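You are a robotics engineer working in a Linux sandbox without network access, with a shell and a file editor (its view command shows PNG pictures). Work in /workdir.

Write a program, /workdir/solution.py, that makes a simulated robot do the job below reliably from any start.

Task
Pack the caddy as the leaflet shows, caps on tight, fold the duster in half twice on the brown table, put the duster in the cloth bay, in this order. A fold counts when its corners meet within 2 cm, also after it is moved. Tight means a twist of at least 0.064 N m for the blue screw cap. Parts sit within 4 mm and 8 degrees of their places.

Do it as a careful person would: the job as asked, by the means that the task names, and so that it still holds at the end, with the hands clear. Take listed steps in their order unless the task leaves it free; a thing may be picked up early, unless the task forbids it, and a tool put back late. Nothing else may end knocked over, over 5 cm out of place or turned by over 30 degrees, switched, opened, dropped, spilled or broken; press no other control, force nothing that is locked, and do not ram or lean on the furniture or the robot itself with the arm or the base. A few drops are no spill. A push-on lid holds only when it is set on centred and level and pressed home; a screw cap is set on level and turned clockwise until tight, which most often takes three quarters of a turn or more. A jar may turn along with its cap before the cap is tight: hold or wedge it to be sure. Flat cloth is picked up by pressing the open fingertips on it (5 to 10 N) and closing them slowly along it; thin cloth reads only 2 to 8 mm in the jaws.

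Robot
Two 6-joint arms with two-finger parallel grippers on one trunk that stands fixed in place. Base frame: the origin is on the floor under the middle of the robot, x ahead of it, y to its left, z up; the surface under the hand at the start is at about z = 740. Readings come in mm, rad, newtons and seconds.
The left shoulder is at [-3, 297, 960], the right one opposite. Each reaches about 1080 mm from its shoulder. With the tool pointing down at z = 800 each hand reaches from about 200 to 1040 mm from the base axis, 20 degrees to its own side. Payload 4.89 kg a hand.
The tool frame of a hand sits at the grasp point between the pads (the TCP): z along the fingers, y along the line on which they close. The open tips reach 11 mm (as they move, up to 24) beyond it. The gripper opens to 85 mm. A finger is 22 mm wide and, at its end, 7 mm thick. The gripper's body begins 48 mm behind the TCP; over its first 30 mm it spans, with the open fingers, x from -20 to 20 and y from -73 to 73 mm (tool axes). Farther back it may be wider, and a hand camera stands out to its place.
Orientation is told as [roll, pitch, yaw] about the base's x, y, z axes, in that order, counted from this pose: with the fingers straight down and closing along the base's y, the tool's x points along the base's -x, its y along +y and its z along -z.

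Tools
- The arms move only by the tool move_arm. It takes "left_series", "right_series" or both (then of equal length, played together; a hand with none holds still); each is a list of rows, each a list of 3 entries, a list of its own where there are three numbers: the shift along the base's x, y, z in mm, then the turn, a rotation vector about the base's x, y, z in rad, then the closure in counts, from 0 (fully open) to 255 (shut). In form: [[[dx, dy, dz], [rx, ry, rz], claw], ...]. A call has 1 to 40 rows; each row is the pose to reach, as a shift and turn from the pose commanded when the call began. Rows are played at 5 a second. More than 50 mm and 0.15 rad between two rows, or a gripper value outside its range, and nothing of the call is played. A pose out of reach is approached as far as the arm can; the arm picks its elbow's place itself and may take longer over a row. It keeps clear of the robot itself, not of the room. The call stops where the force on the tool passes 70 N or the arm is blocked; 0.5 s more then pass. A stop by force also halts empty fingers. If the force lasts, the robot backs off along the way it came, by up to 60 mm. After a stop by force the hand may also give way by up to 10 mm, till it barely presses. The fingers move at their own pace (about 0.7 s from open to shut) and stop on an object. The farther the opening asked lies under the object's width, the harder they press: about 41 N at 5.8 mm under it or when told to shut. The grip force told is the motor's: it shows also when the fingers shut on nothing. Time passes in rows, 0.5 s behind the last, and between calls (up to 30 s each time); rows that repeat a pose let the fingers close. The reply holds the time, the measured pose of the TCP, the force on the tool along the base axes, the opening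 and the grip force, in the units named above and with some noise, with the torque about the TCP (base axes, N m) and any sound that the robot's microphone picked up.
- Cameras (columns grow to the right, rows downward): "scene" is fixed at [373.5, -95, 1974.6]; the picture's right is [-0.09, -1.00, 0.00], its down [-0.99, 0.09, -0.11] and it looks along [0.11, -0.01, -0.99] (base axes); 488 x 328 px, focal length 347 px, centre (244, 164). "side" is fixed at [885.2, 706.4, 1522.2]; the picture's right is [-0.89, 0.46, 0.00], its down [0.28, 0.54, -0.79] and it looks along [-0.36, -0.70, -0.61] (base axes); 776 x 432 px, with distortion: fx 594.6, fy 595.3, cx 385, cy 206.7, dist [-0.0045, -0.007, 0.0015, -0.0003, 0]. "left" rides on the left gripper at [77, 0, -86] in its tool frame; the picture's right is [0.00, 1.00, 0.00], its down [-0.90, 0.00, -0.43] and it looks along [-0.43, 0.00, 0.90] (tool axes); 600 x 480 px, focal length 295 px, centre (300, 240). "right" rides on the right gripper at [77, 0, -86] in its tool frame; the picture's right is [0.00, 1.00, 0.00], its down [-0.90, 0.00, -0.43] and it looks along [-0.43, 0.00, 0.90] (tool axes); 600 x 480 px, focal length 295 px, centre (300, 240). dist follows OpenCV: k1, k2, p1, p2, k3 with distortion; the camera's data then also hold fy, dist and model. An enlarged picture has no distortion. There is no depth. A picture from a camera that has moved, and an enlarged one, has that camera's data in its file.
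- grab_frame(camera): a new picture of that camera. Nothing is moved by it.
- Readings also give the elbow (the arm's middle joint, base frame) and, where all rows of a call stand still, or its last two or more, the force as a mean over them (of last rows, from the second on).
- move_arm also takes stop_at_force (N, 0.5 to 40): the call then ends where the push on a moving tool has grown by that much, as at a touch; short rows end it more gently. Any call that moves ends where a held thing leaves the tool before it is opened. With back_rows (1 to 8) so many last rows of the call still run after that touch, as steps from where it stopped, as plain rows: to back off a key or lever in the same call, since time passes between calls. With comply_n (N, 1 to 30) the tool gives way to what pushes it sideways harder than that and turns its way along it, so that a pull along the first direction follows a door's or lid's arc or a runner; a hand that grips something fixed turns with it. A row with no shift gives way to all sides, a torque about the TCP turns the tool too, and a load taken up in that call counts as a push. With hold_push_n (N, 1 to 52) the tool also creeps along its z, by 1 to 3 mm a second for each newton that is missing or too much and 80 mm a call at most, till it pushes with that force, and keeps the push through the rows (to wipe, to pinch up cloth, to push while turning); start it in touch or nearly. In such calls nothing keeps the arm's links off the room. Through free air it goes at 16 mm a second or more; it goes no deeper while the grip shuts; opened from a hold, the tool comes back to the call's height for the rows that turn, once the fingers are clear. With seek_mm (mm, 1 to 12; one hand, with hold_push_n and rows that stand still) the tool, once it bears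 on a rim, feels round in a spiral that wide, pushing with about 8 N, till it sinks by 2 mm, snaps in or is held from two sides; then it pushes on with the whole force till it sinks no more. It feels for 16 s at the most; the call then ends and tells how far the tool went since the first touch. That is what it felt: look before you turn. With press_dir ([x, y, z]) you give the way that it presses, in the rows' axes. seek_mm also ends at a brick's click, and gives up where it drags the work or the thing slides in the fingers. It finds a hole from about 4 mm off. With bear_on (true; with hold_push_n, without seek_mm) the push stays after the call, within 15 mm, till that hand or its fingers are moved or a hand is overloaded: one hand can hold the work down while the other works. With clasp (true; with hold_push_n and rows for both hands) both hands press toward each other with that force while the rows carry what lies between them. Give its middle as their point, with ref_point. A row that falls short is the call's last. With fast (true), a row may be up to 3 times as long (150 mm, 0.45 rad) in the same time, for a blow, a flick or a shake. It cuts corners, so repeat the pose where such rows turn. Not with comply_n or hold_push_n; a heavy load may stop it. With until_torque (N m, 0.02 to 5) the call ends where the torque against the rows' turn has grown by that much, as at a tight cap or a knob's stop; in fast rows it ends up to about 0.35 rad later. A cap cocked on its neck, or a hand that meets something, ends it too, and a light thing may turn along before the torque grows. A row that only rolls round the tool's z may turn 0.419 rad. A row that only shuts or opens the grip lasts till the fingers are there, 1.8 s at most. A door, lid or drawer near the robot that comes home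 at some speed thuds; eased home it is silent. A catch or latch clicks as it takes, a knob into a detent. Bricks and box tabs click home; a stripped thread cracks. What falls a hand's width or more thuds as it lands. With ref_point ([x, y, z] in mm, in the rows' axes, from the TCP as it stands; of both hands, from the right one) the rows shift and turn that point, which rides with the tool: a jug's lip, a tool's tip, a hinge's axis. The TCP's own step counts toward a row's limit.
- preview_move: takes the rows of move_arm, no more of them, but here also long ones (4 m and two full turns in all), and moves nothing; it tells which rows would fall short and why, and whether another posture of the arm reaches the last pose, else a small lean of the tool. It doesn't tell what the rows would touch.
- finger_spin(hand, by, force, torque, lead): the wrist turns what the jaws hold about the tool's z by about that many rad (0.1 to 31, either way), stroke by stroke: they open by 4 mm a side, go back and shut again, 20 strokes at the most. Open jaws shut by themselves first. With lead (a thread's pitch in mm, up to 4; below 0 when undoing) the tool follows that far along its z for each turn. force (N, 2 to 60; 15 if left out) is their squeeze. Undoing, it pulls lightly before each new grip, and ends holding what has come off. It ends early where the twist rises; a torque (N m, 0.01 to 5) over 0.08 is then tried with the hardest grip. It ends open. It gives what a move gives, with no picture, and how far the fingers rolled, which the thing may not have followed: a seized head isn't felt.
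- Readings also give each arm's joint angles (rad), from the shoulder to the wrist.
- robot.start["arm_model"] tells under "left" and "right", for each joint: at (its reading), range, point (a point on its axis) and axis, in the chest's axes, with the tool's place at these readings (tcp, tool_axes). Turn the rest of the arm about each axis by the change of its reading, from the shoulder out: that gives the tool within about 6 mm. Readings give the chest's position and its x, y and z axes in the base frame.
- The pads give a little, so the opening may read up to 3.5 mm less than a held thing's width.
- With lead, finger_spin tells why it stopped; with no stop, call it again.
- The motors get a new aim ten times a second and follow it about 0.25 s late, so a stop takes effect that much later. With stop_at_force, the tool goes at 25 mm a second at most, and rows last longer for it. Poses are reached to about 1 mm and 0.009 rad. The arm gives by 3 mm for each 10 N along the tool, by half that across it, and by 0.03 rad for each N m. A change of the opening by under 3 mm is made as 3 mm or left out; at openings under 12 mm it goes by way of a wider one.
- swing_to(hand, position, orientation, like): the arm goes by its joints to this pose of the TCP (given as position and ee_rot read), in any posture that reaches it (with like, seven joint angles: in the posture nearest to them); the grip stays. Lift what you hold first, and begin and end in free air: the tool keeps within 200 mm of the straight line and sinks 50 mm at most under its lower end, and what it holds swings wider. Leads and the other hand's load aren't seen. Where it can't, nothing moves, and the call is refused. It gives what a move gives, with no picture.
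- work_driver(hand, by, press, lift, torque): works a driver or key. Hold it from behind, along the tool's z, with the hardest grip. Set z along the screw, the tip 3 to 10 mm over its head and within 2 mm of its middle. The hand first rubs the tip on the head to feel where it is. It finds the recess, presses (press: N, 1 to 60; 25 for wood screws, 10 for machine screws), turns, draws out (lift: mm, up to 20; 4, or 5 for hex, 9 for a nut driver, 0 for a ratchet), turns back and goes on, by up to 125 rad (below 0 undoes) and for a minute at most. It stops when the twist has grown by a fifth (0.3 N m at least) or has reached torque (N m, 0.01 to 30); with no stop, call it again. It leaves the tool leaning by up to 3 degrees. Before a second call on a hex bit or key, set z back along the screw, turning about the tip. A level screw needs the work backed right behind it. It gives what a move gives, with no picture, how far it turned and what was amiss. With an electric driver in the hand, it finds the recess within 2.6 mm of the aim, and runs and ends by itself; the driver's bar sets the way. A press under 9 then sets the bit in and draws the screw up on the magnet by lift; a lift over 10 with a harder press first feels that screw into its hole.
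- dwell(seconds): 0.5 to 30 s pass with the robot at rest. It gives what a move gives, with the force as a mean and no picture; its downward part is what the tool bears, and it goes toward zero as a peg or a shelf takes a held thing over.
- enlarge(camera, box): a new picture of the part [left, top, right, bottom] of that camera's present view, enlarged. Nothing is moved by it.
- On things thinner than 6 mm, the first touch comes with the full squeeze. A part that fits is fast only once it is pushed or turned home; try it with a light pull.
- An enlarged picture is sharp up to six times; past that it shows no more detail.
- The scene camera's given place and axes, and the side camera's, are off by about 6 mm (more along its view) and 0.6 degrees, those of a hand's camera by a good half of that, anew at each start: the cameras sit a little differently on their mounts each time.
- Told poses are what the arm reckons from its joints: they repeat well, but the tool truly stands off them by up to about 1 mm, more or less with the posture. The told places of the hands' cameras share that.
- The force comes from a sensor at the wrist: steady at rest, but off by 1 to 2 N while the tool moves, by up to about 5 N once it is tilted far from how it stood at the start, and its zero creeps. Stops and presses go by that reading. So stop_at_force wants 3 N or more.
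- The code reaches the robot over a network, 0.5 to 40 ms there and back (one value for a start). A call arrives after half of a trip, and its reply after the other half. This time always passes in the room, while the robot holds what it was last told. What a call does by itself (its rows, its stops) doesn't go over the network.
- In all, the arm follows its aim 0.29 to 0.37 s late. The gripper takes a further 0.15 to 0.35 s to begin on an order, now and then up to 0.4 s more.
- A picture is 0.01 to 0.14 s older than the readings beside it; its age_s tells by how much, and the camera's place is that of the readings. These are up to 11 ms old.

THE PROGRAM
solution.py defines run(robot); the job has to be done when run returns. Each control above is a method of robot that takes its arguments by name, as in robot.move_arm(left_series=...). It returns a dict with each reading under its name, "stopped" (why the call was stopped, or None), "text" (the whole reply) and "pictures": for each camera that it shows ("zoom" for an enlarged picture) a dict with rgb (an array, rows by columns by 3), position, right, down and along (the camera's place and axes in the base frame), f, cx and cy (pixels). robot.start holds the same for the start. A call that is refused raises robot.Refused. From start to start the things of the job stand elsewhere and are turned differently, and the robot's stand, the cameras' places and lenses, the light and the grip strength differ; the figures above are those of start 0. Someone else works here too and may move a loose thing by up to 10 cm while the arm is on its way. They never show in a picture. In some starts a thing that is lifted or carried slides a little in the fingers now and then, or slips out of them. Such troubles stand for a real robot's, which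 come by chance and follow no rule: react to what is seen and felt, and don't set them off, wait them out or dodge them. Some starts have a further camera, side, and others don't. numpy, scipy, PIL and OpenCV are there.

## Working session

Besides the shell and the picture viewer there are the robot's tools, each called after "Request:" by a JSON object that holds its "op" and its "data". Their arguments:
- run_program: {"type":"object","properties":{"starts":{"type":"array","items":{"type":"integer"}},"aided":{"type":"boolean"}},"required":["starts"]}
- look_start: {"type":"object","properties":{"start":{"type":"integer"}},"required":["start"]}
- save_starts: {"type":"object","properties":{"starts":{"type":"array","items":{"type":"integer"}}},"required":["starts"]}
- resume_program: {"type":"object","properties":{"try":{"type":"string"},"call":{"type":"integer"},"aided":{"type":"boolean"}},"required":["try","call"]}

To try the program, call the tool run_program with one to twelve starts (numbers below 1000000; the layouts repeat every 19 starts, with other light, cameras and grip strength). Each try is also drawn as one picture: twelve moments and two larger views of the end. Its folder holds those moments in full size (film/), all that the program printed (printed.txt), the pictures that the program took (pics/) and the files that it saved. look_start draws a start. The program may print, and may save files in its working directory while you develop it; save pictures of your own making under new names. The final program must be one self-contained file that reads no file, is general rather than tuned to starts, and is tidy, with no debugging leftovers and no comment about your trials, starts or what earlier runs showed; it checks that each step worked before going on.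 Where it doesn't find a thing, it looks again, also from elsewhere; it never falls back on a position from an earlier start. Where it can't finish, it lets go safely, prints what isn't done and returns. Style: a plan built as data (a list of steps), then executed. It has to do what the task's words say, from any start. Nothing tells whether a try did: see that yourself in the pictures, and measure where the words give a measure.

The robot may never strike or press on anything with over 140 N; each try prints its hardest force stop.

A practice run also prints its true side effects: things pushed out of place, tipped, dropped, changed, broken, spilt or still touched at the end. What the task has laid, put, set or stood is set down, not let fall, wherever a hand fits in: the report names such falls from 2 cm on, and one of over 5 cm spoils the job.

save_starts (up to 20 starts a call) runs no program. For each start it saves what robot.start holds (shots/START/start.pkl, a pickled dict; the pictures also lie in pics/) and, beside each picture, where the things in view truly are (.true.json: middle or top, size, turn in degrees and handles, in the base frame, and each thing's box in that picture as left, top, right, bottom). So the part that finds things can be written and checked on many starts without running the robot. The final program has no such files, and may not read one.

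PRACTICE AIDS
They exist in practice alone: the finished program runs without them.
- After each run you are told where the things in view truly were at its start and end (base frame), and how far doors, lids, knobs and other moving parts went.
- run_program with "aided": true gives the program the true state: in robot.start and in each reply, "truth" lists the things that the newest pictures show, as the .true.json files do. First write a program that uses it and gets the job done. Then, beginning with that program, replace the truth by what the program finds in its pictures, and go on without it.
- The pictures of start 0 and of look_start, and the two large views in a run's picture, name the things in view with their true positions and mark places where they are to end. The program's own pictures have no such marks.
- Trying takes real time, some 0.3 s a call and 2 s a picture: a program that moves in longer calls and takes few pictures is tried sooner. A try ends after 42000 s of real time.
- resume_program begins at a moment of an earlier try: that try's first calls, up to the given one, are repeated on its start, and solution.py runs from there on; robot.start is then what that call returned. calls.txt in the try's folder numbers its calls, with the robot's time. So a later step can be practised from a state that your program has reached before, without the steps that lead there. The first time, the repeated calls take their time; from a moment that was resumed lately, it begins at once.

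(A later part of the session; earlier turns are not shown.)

View /workdir/view/b.png

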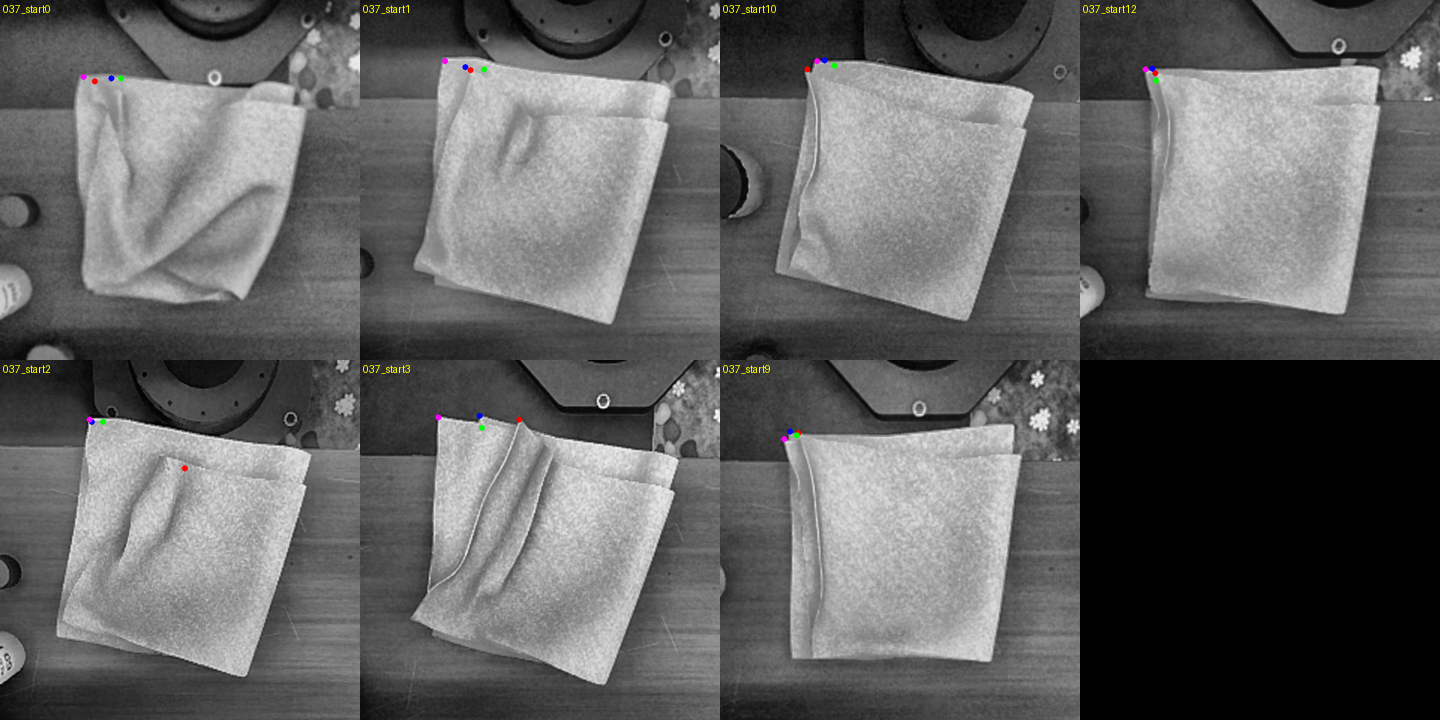

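```bash
cd /workdir && ls && wc -l src/*.py dev/*.py && cat src/70_duster.py
```

```text
dev
mk.sh
pics
runs
shots
solution.py
src
start0
tools
view
   124 src/10_base.py
   193 src/20_shapes.py
   253 src/30_vision.py
   180 src/40_motion.py
   311 src/50_station.py
   442 src/60_packing.py
   285 src/70_duster.py
    24 src/90_plan.py
    61 dev/cl.py
     6 dev/cloth.py
    24 dev/colstat.py
     8 dev/d0.py
    13 dev/d0b.py
    28 dev/d1.py
    30 dev/d2.py
    31 dev/d3.py
    12 dev/d4.py
    17 dev/d5.py
    16 dev/d6.py
    26 dev/d7.py
    39 dev/d8.py
    24 dev/d9.py
    10 dev/e1.py
    26 dev/e2.py
    28 dev/e3.py
     5 dev/e4.py
    13 dev/e5.py
    20 dev/e6.py
    39 dev/f2.py
    57 dev/full.py
    64 dev/geo.py
    80 dev/h1.py
    54 dev/h2.py
    43 dev/h3.py
    59 dev/h4.py
    19 dev/holdset.py
    69 dev/hooks.py
    82 dev/hx.py
    32 dev/lib.py
    42 dev/mini.py
   176 dev/old70.py
    13 dev/p1.py
    24 dev/pin.py
    17 dev/prof.py
     7 dev/prof2.py
    47 dev/prof3.py
    19 dev/prof4.py
     9 dev/resume.py
    15 dev/t1.py
    18 dev/t10.py
     8 dev/t11.py
    13 dev/t2.py
     9 dev/t3.py
    10 dev/t4.py
    14 dev/t5.py
    30 dev/t6.py
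    22 dev/t7.py
     4 dev/t8.py
     5 dev/t9.py
    15 dev/tr.py
    11 dev/trd.py
    21 dev/two.py
     3 dev/v.py
    10 dev/v2.py
     8 dev/v3.py
     7 dev/v4.py
    17 dev/v5.py
    10 dev/vv.py
  3451 total

# -------------------------------------------------------------------------------------- duster

@dataclass
class Sheet:
    """The duster as seen from above: its outline on the table, and its four outermost corners."""
    view: View
    outline: np.ndarray
    near_left: np.ndarray
    near_right: np.ndarray
    far_right: np.ndarray
    far_left: np.ndarray

    @classmethod
    def of(cls, view, outline, table):
        yaw = (cv2.minAreaRect(table.into(outline)[:, :2].astype(np.float32))[2] + 45) % 90 - 45
        return cls(view, outline, *(outline[np.argmax(outline @ table.R @ heading(yaw + a))] for a in (135, -135, -45, 45)))

    @property
    def corners(self):
        return np.array([self.near_left, self.near_right, self.far_right, self.far_left])

    @property
    def middle(self):
        return self.corners.mean(axis=0)

    @property
    def ahead(self):
        return (self.far_left + self.far_right - self.near_left - self.near_right) / 2

    @property
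    def leftward(self):
        return (self.far_left + self.near_left - self.far_right - self.near_right) / 2

    def edge(self, point, outward):
        """Where a finger's track through a point leaves the cloth."""
        offsets = self.outline - point
        on_track = np.abs(offsets @ np.cross(EZ, outward)) < PAD_HALF_WIDTH
        return point + outward * (offsets[on_track] @ outward).max()


def yellow_outline(view, table_z, height):
    """The outline on the table of the largest yellow thing in a picture, taken to be so high, or None."""
    mask = cv2.morphologyEx(view.mask("yellow").astype(np.uint8), cv2.MORPH_OPEN, np.ones((3, 3), np.uint8))
    contours = cv2.findContours(cv2.morphologyEx(mask, cv2.MORPH_CLOSE, np.ones((5, 5), np.uint8)),
                                cv2.RETR_EXTERNAL, cv2.CHAIN_APPROX_NONE)[0]
    outlines = [view.on_level(contour[:, 0] + 0.5, table_z + height) - EZ * height for contour in contours]
    return max((outline for outline in outlines if area_of(outline) > 70 ** 2), key=area_of, default=None)


def area_of(outline):
    return cv2.contourArea(outline[:, :2].astype(np.float32))


def play_together(hands, series, **options):
    reply = hands[0].robot.move_arm(**{hand.name + "_series": rows for hand, rows in zip(hands, series)}, **options)
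    for hand in hands:
        hand.read(reply)
    return reply["stopped"]


def together(hands, paths, **options):
    """Take one hand or both along paths of equal length. Gives the reason of a stop, or None."""
    for first in range(0, len(paths[0]), 40):
        stopped = play_together(hands, [hand.rows(path[first:first + 40]) for hand, path in zip(hands, paths)], **options)
        if stopped:
            return stopped
    return None


def shift_together(hands, shift, step, rest=1):
    count = max(1, math.ceil(1.5 * norm(shift) / step))
    shares = np.r_[smooth(np.arange(1, count + 1) / count), np.ones(rest)]
    return together(hands, [[hand.pose.shifted(s * shift) for s in shares] for hand in hands])


def mirrored(point, origin, normal):
    return point - 2 * np.dot(point - origin, normal) * normal


def closing_along(direction, side):
    """Tool pointing down and closing along a level direction, with its camera to the left (side 1) or right of it."""
    x = side * np.cross(EZ, direction)
    return np.c_[x, np.cross(-EZ, x), -EZ]


@dataclass
class Fold:
    opening: float  # of the jaws as they are set on the cloth
    outside: float  # the outer finger is set this far beyond the hem
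    tilt: float     # degrees by which the tool leans, so that the outer finger bears on the table
    inset: float    # from a corner along the edge to the pinch
    short: tuple    # each pinch is laid down this far short of its place, as the hem springs out
    height: float   # of the fingertips as they let go, and the opening then
    sweep: float    # they then move on by this much, to turn the hem over


FIRST_FOLD = Fold(36, 3, 0, 62, (14, 20), 16, 45)
SECOND_FOLD = Fold(46, 7, 1.5, 80, (26,), 20, 52)
SIDE = 323.0  # of the duster
PRESS = 7.0
OVERHANG = 18.0  # the duster's near edge is slid this far over the table's, so that a finger gets under the folds
HOOK = dict(depth=16.0, tilt=50, push=0.0, H=70.0, h=10.0, release=14, sweep=16, x=42, y=-62, top=1)


class Folder(Packer):
    """Folds the duster and lays it in the cloth bay."""

    def __init__(self, robot):
        super().__init__(robot)
        self.duster_at = None  # where the duster's middle should be by now
        self.depth = None      # of the duster spread flat, from its near edge to its far edge
        self.crease = None     # a point of the first crease, and the way from it to the near edge

    def overlook(self, points):
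        """Poses of the right hand, the nearest first, from which its camera sees all these points."""
        middle, poses = points.mean(axis=0), []
        for height, back, yaw, lean in itertools.product(range(260, 480, 30), range(-120, 121, 30), (0, 35, -35), (8, 20, -5)):
            R = self.table.R @ tool_axes(yaw, lean)
            pose = Pose(middle + EZ * height + back * unit(R[:, 0] * (1, 1, 0)), R)
            view = self.right.view_from(pose)
            if view.sees(points).all():
                poses.append((height + 0.8 * norm((view.eye - middle)[:2]) + abs(yaw), pose))
        poses = [pose for _, pose in sorted(poses, key=lambda option: option[0])]
        return [pose for pose, room in zip(poses, self.clearance(self.right, poses, 85.0)) if room > 15] if poses else []

    def find_duster(self, depth, width, height=1.0):
        """Measure the duster from above, expecting it to be so deep and wide. Looks again from elsewhere if need be."""
        for margin in (35, 50, 70, 20, 5):
            frame = Pose(self.duster_at, self.table.R)
            u, v = depth / 2 + margin, width / 2 + margin
            ring = [(-u, -v, 0), (u, -v, 0), (u, v, 0), (-u, v, 0)]
            poses = self.overlook(frame.out(stack([line(a, b, 12) for a, b in zip(ring, ring[1:] + ring[:1])])[0]))
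            if not poses:
                continue
            self.travel(poses[0], opening=85, rest=3)
            view = self.right.look()
            outline = yellow_outline(view, self.table_z, height)
            if outline is not None:
                self.duster_at = (outline.min(axis=0) + outline.max(axis=0)) / 2
                if view.sees(outline + 4 * unit(outline - self.duster_at) + EZ * height).all():
                    return Sheet.of(view, outline, self.table)
        raise Failed("the duster was not found")

    def touch_down(self, hands, points, tools, opening, force):
        """Set the fingertips on the cloth, with the middle between them at the points."""
        poses = [Pose(point - R[:, 2] * finger_reach(opening) + EZ * (6 + abs(R[2, 1]) * opening / 2), R)
                 for point, R in zip(points, tools)]
        for hand, pose in reversed(list(zip(hands, poses))):
            self.travel(pose.raised(70), opening, hand, rest=0)
        shift_together(hands, -70 * EZ, 25, 2)
        for _ in range(3):
            together(hands, [[hand.pose] * 6 for hand in hands], hold_push_n=force, press_dir=[0, 0, -1])
            if min(hand.force[2] for hand in hands) > force - 2:
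                break

    def draw_to_edge(self):
        """Slide the duster square to the table, until its near edge stands out over the table's."""
        self.duster_at = self.table.out((-70, 435, 0))
        sheet, hands, toward = self.find_duster(SIDE + 30, SIDE + 30), [self.left, self.right], -self.table.R[:, 0]
        self.far_end = self.table_edge([sheet.view], self.front + np.arange(20.0, 400, 8), np.arange(200.0, 800, 2), 1)
        self.depth, inset, deep = norm(sheet.ahead), 55.0, OVERHANG + 16
        ahead, left = unit(sheet.ahead), unit(sheet.leftward)
        starts = [sheet.near_left - inset * left + deep * ahead, sheet.near_right + inset * left + deep * ahead]
        first = self.table.out((self.front - OVERHANG + deep, self.far_end - inset - 28, 0))
        ends = [first, first - norm(starts[0] - starts[1]) * self.table.R[:, 1]]
        self.touch_down(hands, starts, [closing_along(toward, side) for side in (-1, 1)], 0, PRESS - 1)
        count = math.ceil(max(norm(b - a) for a, b in zip(starts, ends)) / 7)
        shares = np.r_[smooth(np.arange(1, count + 1) / count), 1]
        together(hands, [[hand.pose.shifted(s * (b - a)) for s in shares] for hand, a, b in zip(hands, starts, ends)],
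                 hold_push_n=PRESS - 1)
        shift_together(hands, 90 * EZ, 25, 0)
        self.duster_at = np.mean(ends, axis=0) - toward * (self.depth / 2 - deep)
        self.park_left()

    def fold(self, hands, edges, places, sides, way, how):
        """Pinch up the cloth at points of its edge, carry these over to their places, and stroke the hem flat."""
        upright = [closing_along(way, side) for side in sides]
        lean = np.cross(way, EZ) * math.radians(how.tilt)
        self.touch_down(hands, [edge + way * (how.opening / 2 - how.outside) for edge in edges], [turn(lean) @ R for R in upright],
                        how.opening, PRESS)
        count = int(how.opening / 7) + 3
        claws = np.r_[np.linspace(hands[0].claw, 255, count + 1)[1:], 255, 255]
        rows = [[(way * min(i / (count - 1), 1) * (how.opening / 2 + 1)).tolist(), [0, 0, 0], int(claw)]
                for i, claw in enumerate(claws)]
        play_together(hands, [rows] * len(hands), hold_push_n=PRESS, press_dir=[0, 0, -1])
        paths = []
        for hand, place, short, R in zip(hands, places, how.short, upright):
            hand.claw, start = 255, hand.pose.p
            goal = place - way * (how.opening - how.outside + 1 + short) + EZ * (finger_reach(0) + how.height)
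            paths.append([Pose(start + (goal - start) * smooth(t) + EZ * 100 * math.sin(math.pi * t) ** 0.9,
                               turn(lean * (1 - smooth(t))) @ R) for t in np.linspace(0, 1, 24)[1:]])
        together(hands, paths)
        for hand in hands:
            hand.claw = hand.counts(how.height)
        shift_together(hands, 0 * EZ, 1, 4)
        shift_together(hands, way * how.sweep, 8)
        shift_together(hands, 90 * EZ, 35, 0)

    def first_fold(self):
        sheet = self.find_duster(SIDE, SIDE)
        across = unit(sheet.far_left - sheet.far_right)
        way, inset = np.cross(EZ, across), FIRST_FOLD.inset
        edges = [sheet.edge(point, -way) for point in (sheet.far_left - inset * across, sheet.far_right + inset * across)]
        self.crease = (sheet.far_left + sheet.far_right + way * self.depth) / 2, way
        places = [mirrored(edge, *self.crease) for edge in edges]
        self.fold([self.left, self.right], edges, places, (-1, 1), way, FIRST_FOLD)
        self.duster_at = self.crease[0] + way * self.depth / 4
        self.park_left()

    def second_fold(self):
        sheet = self.find_duster(SIDE / 2, SIDE, 4)
        point, toward = self.crease
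        way, point = np.cross(EZ, toward), point + toward * (self.depth / 2 - SECOND_FOLD.inset)
        left, right = sheet.edge(point, -way), sheet.edge(point, way)
        self.fold([self.right], [left], [right], (-1,), way, SECOND_FOLD)
        self.duster_at = (left + 3 * right) / 4

    def hook_poses(self, hem):
        """Tool axes, opening, and the way of the lower fingertip under the four corners, whose right edge is at hem."""
        options, depth = [], HOOK["depth"]
        for tilt, yaw, lean in itertools.product(range(30, HOOK["tilt"] + 1, 5), (-20, -10, 0, 10), (0, 10, 20, 30)):
            R = self.table.R @ turn(EZ * math.radians(yaw)) @ turn(EY * math.radians(lean)) @ turn(EX * math.radians(tilt)) @ DOWN
            opening = min(85.0, (depth + 26) / R[2, 1])
            shape, balls = on_pad(np.zeros(3), self.table.R.T @ R, opening), gripper_balls(opening)
            points = np.vstack([np.c_[finger_points(opening), np.zeros(30 + 6)], balls])
            for out in range(10, 22):
                slab = box_distance(shape.out(points[:, :3]), (out, -999, -999), (999, 999, depth)) - points[:, 3]
                if slab.min() > 1.5:
                    under = hem + depth * math.tan(math.radians(tilt)) + 2
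                    tips = self.table.out([(self.front - out, v, z) for v, z in (
                        (hem - 18, 50), (hem - 18, -depth), (under, -depth), (under + HOOK["push"], HOOK["top"]))])
                    options.append((tilt - 2 * out - 0.15 * lean - 0.1 * abs(yaw), R, opening, tips))
                    break
        for _, R, opening, tips in sorted(options, key=lambda option: -option[0]):
            poses = [on_pad(tip, R, opening) for tip in tips] + [on_pad(tips[-1], R, 4)]
            if self.right.posture(np.array([pose.p for pose in poses]), np.array([R] * len(poses)))[2].all():
                return R, opening, tips
        raise Failed("the hand cannot get under the duster")

    def grip_corners(self):
        """Put one finger under the four corners where they stand out over the table's edge, and shut the other on them."""
        hand, outline = self.right, self.table.into(self.find_duster(SIDE / 2, SIDE / 2, 4).outline)
        hem = outline[outline[:, 0] < self.front + 5, 1].min()
        R, opening, tips = self.hook_poses(hem)
        poses = [on_pad(tip, R, opening) for tip in tips]
        self.travel(poses[0], opening, rest=0)
        hand.go(poses[1].raised(HOOK["depth"] + 8), step=20)
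        hand.creep(poses[1].p - hand.pose.p, 4, 8)
        hand.go(*poses[1:3], step=8)
        hand.go(poses[3], step=6, rest=1)
        openings = np.r_[np.linspace(opening, 0, 9)[1:], 0, 0]
        hand.play([hand.rows([on_pad(tips[-1], R, max(w, 4))])[0][:2] + [hand.counts(w)] for w in openings])
        hand.claw = 255

    def draw_into_bay(self):
        """Tow the duster by its corners along the bay's diagonal, and let go of them in the far right corner."""
        hand, bay = self.right, self.caddy @ Pose(CADDY.BAY)
        start, end = hand.pose.out(EZ * finger_reach(0)), bay.out((HOOK["x"], HOOK["y"], HOOK["h"]))
        controls = np.array([start, start + self.table.R @ (10, -190, 0), end - bay.R @ (160, -160, 0), end])
        t = np.linspace(0, 1, 400)[:, None]
        curve = sum(math.comb(3, i) * t ** i * (1 - t) ** (3 - i) * point for i, point in enumerate(controls))
        along = np.r_[0, np.cumsum(np.linalg.norm(np.diff(curve, axis=0), axis=1))]
        curve[:, 2] = np.interp(along, (0, 70, along[-1] - 90, along[-1]), (start[2], *[self.table_z + HOOK["H"]] * 2, end[2]))
        ends = [bay.R @ tool_axes(yaw, -lean) for lean in range(0, 36, 5) for yaw in (90, 75, 60)]
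        room = self.clearance(hand, [on_pad(end, R, 0) for R in ends], 0.0)
        last = ends[int(np.argmax(np.minimum(room, 8)))]
        poses = []
        for s in smooth(np.linspace(0, 1, 65)[1:]) * along[-1]:
            upright = turn(smooth(min(s / 100, 1)) * rotvec(self.table.R @ DOWN @ hand.pose.R.T)) @ hand.pose.R
            R = turn(smooth(np.clip((s - 40) / (0.6 * along[-1]), 0, 1)) * rotvec(last @ DOWN.T @ self.table.R.T)) @ upright
            poses.append(on_pad(curve[np.searchsorted(along, s - 1e-6)], R, 0))
        hand.follow(poses + poses[-1:])

    def release_corners(self):
        hand, bay = self.right, self.caddy @ Pose(CADDY.BAY)
        hand.set_opening(HOOK["release"])
        hand.go(hand.pose.shifted(bay.R @ (HOOK["sweep"], 0, 3)), step=6)
        hand.go(hand.pose.raised(130))
        self.duster_at = bay.p


def on_pad(point, R, opening):
    """The tool's pose with the tip of the pad of its finger on the -y side at a point."""
    return Pose(point - R @ (0, -opening / 2, finger_reach(opening)), R)
```

```bash
cd /workdir && cat dev/f2.py dev/full.py dev/hooks.py dev/tr.py dev/resume.py mk.sh; cat dev/variant; cat tools/f2.sh
```

```text
exec(open('/workdir/dev/full.py').read().split('def run(')[0])
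def fold2(st,inset=48,far=28,lean=(8,25),W=46,out=7,tilt=1.5,short=(18,12),height=18,sweep=52,arc=100,du=2,rel=None,F=7,peeks=1):
    hs=[st.left,st.right]; sheet=st.find_duster(SIDE/2,SIDE,4); point,toward=st.crease; way=np.cross(EZ,toward)
    pts=[point+toward*(st.depth/2-inset),point+toward*far]
    edges,places=[sheet.edge(p,-way) for p in pts],[sheet.edge(p,way) for p in pts]
    Rs=[turn(-way*s*math.radians(l))@closing_along(way,s) for s,l in zip((-1,1),lean)]; ax=np.cross(way,EZ); tl=ax*math.radians(tilt); c00=corners()
    def pk(tag):
        if not peeks: return
        hs[0].look(); c=corners(); f=lambda p:'(%d,%d,%d)'%(-(p-c00[1])@toward,-(p-c00[1])@way,p[2]-740)
        log('## P',tag,'tip',f(hs[0].pose.out(EZ*finger_reach(hs[0].opening))),'c0',f(c[0]),'c3',f(c[3]),'c1',f(c[1]),'c2',f(c[2]),'w',hs[0].opening,hs[1].opening)
    poses=[Pose(e+way*(W/2-out)-R[:,2]*finger_reach(W)+EZ*(7+abs(R[2,0])*11),turn(tl)@R) for e,R in zip(edges,Rs)]
    st.travel(poses[1].raised(70),W,st.right,rest=0)
    log('left',st.left.go(poses[0].raised(90).shifted(-way*90),poses[0].raised(70),opening=W))
    shift_together(hs,-70*EZ,25,2)
    for _ in range(3):
        together(hs,[[h.pose]*6 for h in hs],hold_push_n=F,press_dir=[0,0,-1])
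        if min(h.force[2] for h in hs)>F-2: break
    n=int(W/7)+3; claws=np.r_[np.linspace(hs[0].claw,255,n+1)[1:],255,255]
    rows=[[(way*min(i/(n-1),1)*(W/2+1)).tolist(),[0,0,0],int(k)] for i,k in enumerate(claws)]
    play_together(hs,[rows]*2,hold_push_n=F,press_dir=[0,0,-1]); pk('pinch')
    paths=[]
    for h,place,sh,R in zip(hs,places,short,Rs):
        h.claw=255; start=h.pose.p; goal=place-way*(W-out+1+sh)+EZ*height-toward*du-R[:,2]*finger_reach(0)
        paths.append([Pose(start+(goal-start)*smooth(t)+EZ*arc*math.sin(math.pi*t)**.9,turn(tl*(1-smooth(t)))@R) for t in np.linspace(0,1,24)[1:]])
    for d in(10,25,40):
        log('## P preview',d,st.robot.preview_move(left_series=hs[0].rows([x.shifted(-toward*d) for x in paths[0]]),right_series=hs[1].rows(paths[1]))['text'][:60])
    log('flip',together(hs,paths)); pk('down')
    for h in hs: h.claw=h.counts(rel or height)
    shift_together(hs,0*EZ,1,4); pk('open')
    shift_together(hs,way*sweep,8); pk('swept')
    shift_together(hs,90*EZ,35,0); st.duster_at=(edges[0]+edges[1]+3*places[0]+3*places[1])/8
    st.left.go(st.left.pose.shifted(-way*100)); st.park_left()
def run(robot):
    st=Folder(Spy(robot)); V=eval(open('/workdir/dev/variant').read())[layout()]; log('layout',0,V)
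    try:
        quick(st); st.draw_to_edge(); st.first_fold(); save2(st); fold2(st,**V); st.grip_corners(); PEEK[0]=None
        st.right.go(st.right.pose.shifted(np.array([30,-40,60.]))); peek(st,'lifted')
    except Exception as e: log('CRASH',traceback.format_exc()); print('CRASH',repr(e)[:200])
    finally: done(st)
import json,glob,traceback
def corners(): return np.array(TRUE['duster']['own_corners'])
def layout():
    for s in range(19):
        for f in glob.glob(f'/workdir/shots/{s}/pics/*.true.json'):
            d=json.load(open(f))
            for t in (d if isinstance(d,list) else d.get('things',d)):
                if t['name']=='duster' and np.abs(np.array(t['own_corners'])-corners()).max()<2.5: return s
def show(st,tag):
    if 'duster' not in TRUE: return log('##',tag)
    c=corners(); d=c[:,None]-c; D=TRUE['duster']
    log('##',tag,'3d %.0f'%np.linalg.norm(d,axis=-1).max(),'c1',st.table.into(c[1]).round().astype(int).tolist(),'rel',(c[[2,3,0]]-c[1]).round().astype(int).tolist(),'top',int(D['top_z']),'open',D['lies_open'],'w',st.right.opening)
def peek(st,tag): st.right.look(); show(st,tag)
wrap_after(Folder,'find_duster',lambda s,r,*a: show(s,'seen'))
wrap_after(Folder,'hook_poses',lambda s,r,*a: log('hook',a[0],r[0][:,2],r[0][:,1],r[1],s.table.into(r[2][2])))
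PEEK=[None,0]
def peeky(n):
    o=getattr(Hand,n)
    def g(h,*a,**k):
        top=PEEK[1]==0; PEEK[1]+=1
        try: r=o(h,*a,**k)
        finally: PEEK[1]-=1
        if PEEK[0] and top: peek(*PEEK[0])
        return r
    setattr(Hand,n,g)
for n in('go','play','follow','set_opening'): peeky(n)

def quick(st):
    st.find_caddy(); st.calibrate_camera(); st.wall=-257; st.front=-315
    for n,p in st.parts.items():
        t=TRUE.get(TN[n])
        if t and p.stands: p.pose=Pose(np.r_[t['centre'][:2],740.])
def save2(st):
    save(st,'state_%03d'%NCALL[0]); pickle.dump(dict(duster_at=st.duster_at,depth=st.depth,crease=st.crease),open('duster_%03d.pkl'%NCALL[0],'wb'))
def variant(s):
    V=eval(open('/workdir/dev/variant').read()).get(s,{}); log('layout',s,V)
    for k,v in V.items():
        if k in HOOK: HOOK[k]=v
        elif k[:3] in('f1_','f2_'): setattr(FIRST_FOLD if k[1]=='1' else SECOND_FOLD,k[3:],v)
        else: globals()[k]=v
def steps(st,plan):
    for what,m,a in plan:
        for k in range(3):
            try:
                log('=====',what); PEEK[0]=(st,m) if m in('draw_into_bay','release_corners') else None
                getattr(st,m)(*a); save2(st); break
            except (Failed,st.robot.Refused) as e:
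                log('FAILED',e); print('FAILED',what,e); PEEK[0]=None
                try: st.recover()
                except Failed as e: log('RECOVER FAILED',e)
        if m=='survey': report(st)
    PEEK[0]=None; st.find_duster(SIDE/2,SIDE/2,8); log('## end',(st.caddy@Pose(CADDY.BAY)).into(TRUE['duster']['centre']))
def run(robot):
    st=Folder(Spy(robot)); variant(layout())
    try: steps(st,PLAN)
    except Exception as e: log('CRASH',traceback.format_exc()); print('CRASH',repr(e)[:200])
    finally: done(st)

# ======================= development hooks (not part of the final program)
import pickle, time, functools, os
np.set_printoptions(precision=2,suppress=True,linewidth=170)
TN={'dropper bottle':'dropper bottle','spray can':'red spray can','dust blower':'dust blower','polish jar':'polish jar','swab tube':'swab tube','blue cap':'blue screw cap','red cap':'red snap cap','green cap':'green push cap','blue brush':'soft dusting brush','black brush':'stiff flux brush'}
LOG=open('log.txt','w'); TRUE={}; NCALL=[0]; NOW=[0.0]; T0=time.time(); DUMP=[]
def log(*a):
    print('[%d %.0fs]'%(NCALL[0],NOW[0]),*[('%.2f'%x if isinstance(x,(float,np.floating)) else x) for x in a],file=LOG,flush=True)
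class Spy:
    def __init__(s,r):
        pickle.dump(r.start,open('start.pkl','wb')); s.r=r; s.start=r.start; s.Refused=r.Refused; s.note(r.start)
    def note(s,r):
        for t in r.get('truth') or []: TRUE[t['name']]=t
        NOW[0]=r.get('time_s',NOW[0])
    def __getattr__(s,n):
        def call(**k):
            r=getattr(s.r,n)(**k); NCALL[0]+=1; s.note(r)
            opts={a:b for a,b in k.items() if 'series' not in a and a not in('camera','box')}
            extra=[l for l in r['text'].split('\n') if l and not l.startswith(('left_','right_','chest','time_s','right joints','left joints','taken','stopped','head pan')) and 'times; it has' not in l]
            if opts or r['stopped'] or extra:
                h='left' if 'left_series' in k and 'right_series' not in k else 'right'
                log('   ',n,opts,'->',(r['stopped'] or '').replace('the force on the tool changed by as much as was asked; the commanded pose now','TOUCH')[:110],extra or '',*([np.array(r[h+'_position']),'F',np.array(r[h+'_force']),'Tz',r[h+'_wrist_torque'][2],'w',r[h+'_opening']] if h+'_position' in r else []))
            return r
        return call
def brief(x):
    if isinstance(x,Pose): return 'P(%s ax %s)'%(x.p,x.axis)
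    if isinstance(x,(float,np.floating)): return '%.2f'%x
    if isinstance(x,(tuple,list)): return '('+', '.join(brief(y) for y in x[:6])+')'
    if isinstance(x,View): return 'view'
    if isinstance(x,(Hand,Station,Lathe,Caddy,Part)): return getattr(x,'name','.')
    return str(x)[:90]
def trace(cls,*names):
    for n in names:
        def wrap(f,n=n):
            @functools.wraps(f)
            def g(*a,**k):
                t=time.process_time()
                try: r=f(*a,**k)
                except Exception as e: log(n,[x for x in a if isinstance(x,str)],'RAISED',repr(e)); raise
                nm=[x for x in a if isinstance(x,str)]; tr=TRUE.get(TN.get(nm[0])) if nm else None
                log(n,*nm,'->',brief(r),('true %s t%s'%(tr['centre'],tr['tilt']) if tr else ''),'(%.1fs)'%(time.process_time()-t) if time.process_time()-t>1 else '')
                return r
            return g
        if cls is None: globals()[n]=wrap(globals()[n])
        else: setattr(cls,n,wrap(getattr(cls,n)))
def vdict(v):
    return dict(rgb=cv2.imencode('.png',v.rgb)[1],position=v.told.p,right=v.told.R[:,0],down=v.told.R[:,1],along=v.told.R[:,2],f=v.focal[0],cx=v.centre[0],cy=v.centre[1],cam=(v.camera.p,v.camera.R),hand=v.hand and (v.hand.p,v.hand.R),w=v.opening,call=getattr(v,'call',0),corners=TRUE.get('duster',{}).get('own_corners'))
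VIEWS={}
_vi=View.__init__
def _init(s,*a,**k):
    _vi(s,*a,**k); s.call=NCALL[0]; VIEWS[s.call]=vdict(s)
View.__init__=_init
_fit=fit
def fit(views,shape,pose,freedoms,others=(),pivot=None):
    r=_fit(views,shape,pose,freedoms,others,pivot)
    if len(views)==1 and views[0].focal[0]>296:
        v=views[0]; im=(255*(v.rgb/255.)**.75).astype(np.uint8)
        for u in v.project(visible_contour(v,shape,r[0],others)[0]): cv2.circle(im,(int(u[0]),int(u[1])),1,(0,255,255),-1)
        cv2.putText(im,'q%.2f'%r[1],(5,470),0,.6,(255,255,0),2); cv2.imwrite('fit_%03d_%s.jpg'%(v.call,'c' if shape is CADDY else '%d'%getattr(shape,'shape',shape).height),im[...,::-1])
    return r
def save(st,tag='state'):
    pickle.dump(dict(caddy=st.caddy and (st.caddy.p,st.caddy.R),table=st.table and (st.table.p,st.table.R),wall=st.wall,front=st.front,far_end=st.far_end,mount=st.right.mount,parts={n:(p.pose and (p.pose.p,p.pose.R),p.packed) for n,p in st.parts.items()}),open(tag+'.pkl','wb'))
def done(st):
    save(st); pickle.dump(VIEWS,open('views.pkl','wb')); log('END real %.0fs'%(time.time()-T0))
def report(st):
    log('caddy',st.caddy.p,'yaw',math.degrees(rotvec(st.caddy.R)[2]),'wall',st.wall,'mount',st.right.mount,'true bay',TRUE.get('cloth bay',{}).get('top'))
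    for n,p in st.parts.items():
        t=TRUE.get(TN[n]); c=None if p.pose is None else p.pose.out(EZ*p.shape.height/2)
        log('  ',n,c,'err',None if c is None or not t else c-t['centre'])
trace(Station,'find_again','find_caddy_again'); trace(Packer,'confirm','press_on','tighten','recover','move_to_stopover')
def wrap_after(cls,n,f):
    o=getattr(cls,n)
    def g(s,*a,**k):
        r=o(s,*a,**k); f(s,r,*a); return r
    setattr(cls,n,g)
def tru(s,n,po):
    t=TRUE.get(TN[n]); return '%s t%s'%(po.out(EZ*s.parts[n].shape.height/2)-t['centre'],t['tilt']) if t else None
wrap_after(Packer,'look_again_at_hold',lambda s,r,*a: log('   hold',s.held,brief(s.right.pose@s.hold),'err',tru(s,s.held,s.right.pose@s.hold)))
wrap_after(Station,'follow_caddy',lambda s,r,*a: log('   caddy',s.caddy.p))
wrap_after(Packer,'note_hold',lambda s,r,*a: log('   held',s.held,'w',s.right.opening,'tool',brief(s.right.pose),'hold',brief(s.hold),'err',tru(s,s.held,s.right.pose@s.hold)))
wrap_after(Packer,'lower_onto',lambda s,r,*a: log('   lowered: above',s.above(a[0])))
wrap_after(Station,'gone',lambda s,r,*a: r and log('   GONE',r))
wrap_after(Station,'caddy_in_place',lambda s,r,*a: r or log('   CADDY NOT IN PLACE'))
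wrap_after(Station,'refine',lambda s,r,*a: len(a[1])==1 and log('   refine',a[0],'score',r[1],'err',tru(s,a[0],r[0])))
def restore(robot,run,tag,cls=None):
    s=int(run.split('start')[1]); spy=Spy(robot); first=pickle.load(open(f'/workdir/shots/{s%19}/start.pkl','rb')) if s<19 else pickle.load(open(f'/workdir/runs/{run}/start.pkl','rb'))
    if 'right_position' not in robot.start: now=robot.dwell(seconds=0.5)
    else: now=robot.start
    spy.start={**first,**{k:v for k,v in now.items() if k!='pictures'}}
    st=(cls or Packer)(spy); d=pickle.load(open(f'/workdir/runs/{run}/{tag}.pkl','rb'))
    st.caddy=Pose(*d['caddy']); st.table=Pose(*d.get('table',d['caddy'])); st.wall=d['wall']; st.right.mount=d['mount']; st.front=d.get('front',-316); st.far_end=d.get('far_end',622)
    for n,(po,pk) in d['parts'].items(): st.parts[n].pose=po and Pose(*po); st.parts[n].packed=pk
    return st
#!/bin/bash
# dev build: mk.sh <entry>
cd /workdir; cat src/[1-9]*.py dev/hooks.py dev/tr.py dev/resume.py dev/$1.py > solution.py; mkdir -p /tmp/ld; cd /tmp/ld; python -c "import runpy; runpy.run_path('/workdir/solution.py')['run']; print('loads')"
{0:dict(),1:dict(lean=(5,30)),2:dict(),3:dict(inset=42),
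 4:dict(W=54,sweep=60),10:dict(lean=(0,30)),9:dict(lean=(12,20)),12:dict(lean=(15,15))}
#!/bin/bash
cd /workdir; for r in runs/$1_*; do echo "== $r $(grep -h '] layout' $r/log.txt | cut -d' ' -f5-)"; grep -h "## P\|CRASH\|\] flip [^N]\|\] left [^N]" $r/log.txt | sed 's/.*## P //' | grep -v "^open" | cut -c1-150; grep -h '## seen\|## lifted' $r/log.txt | tail -n +4 | sed 's/.*## //; s/, /,/g'; done
```

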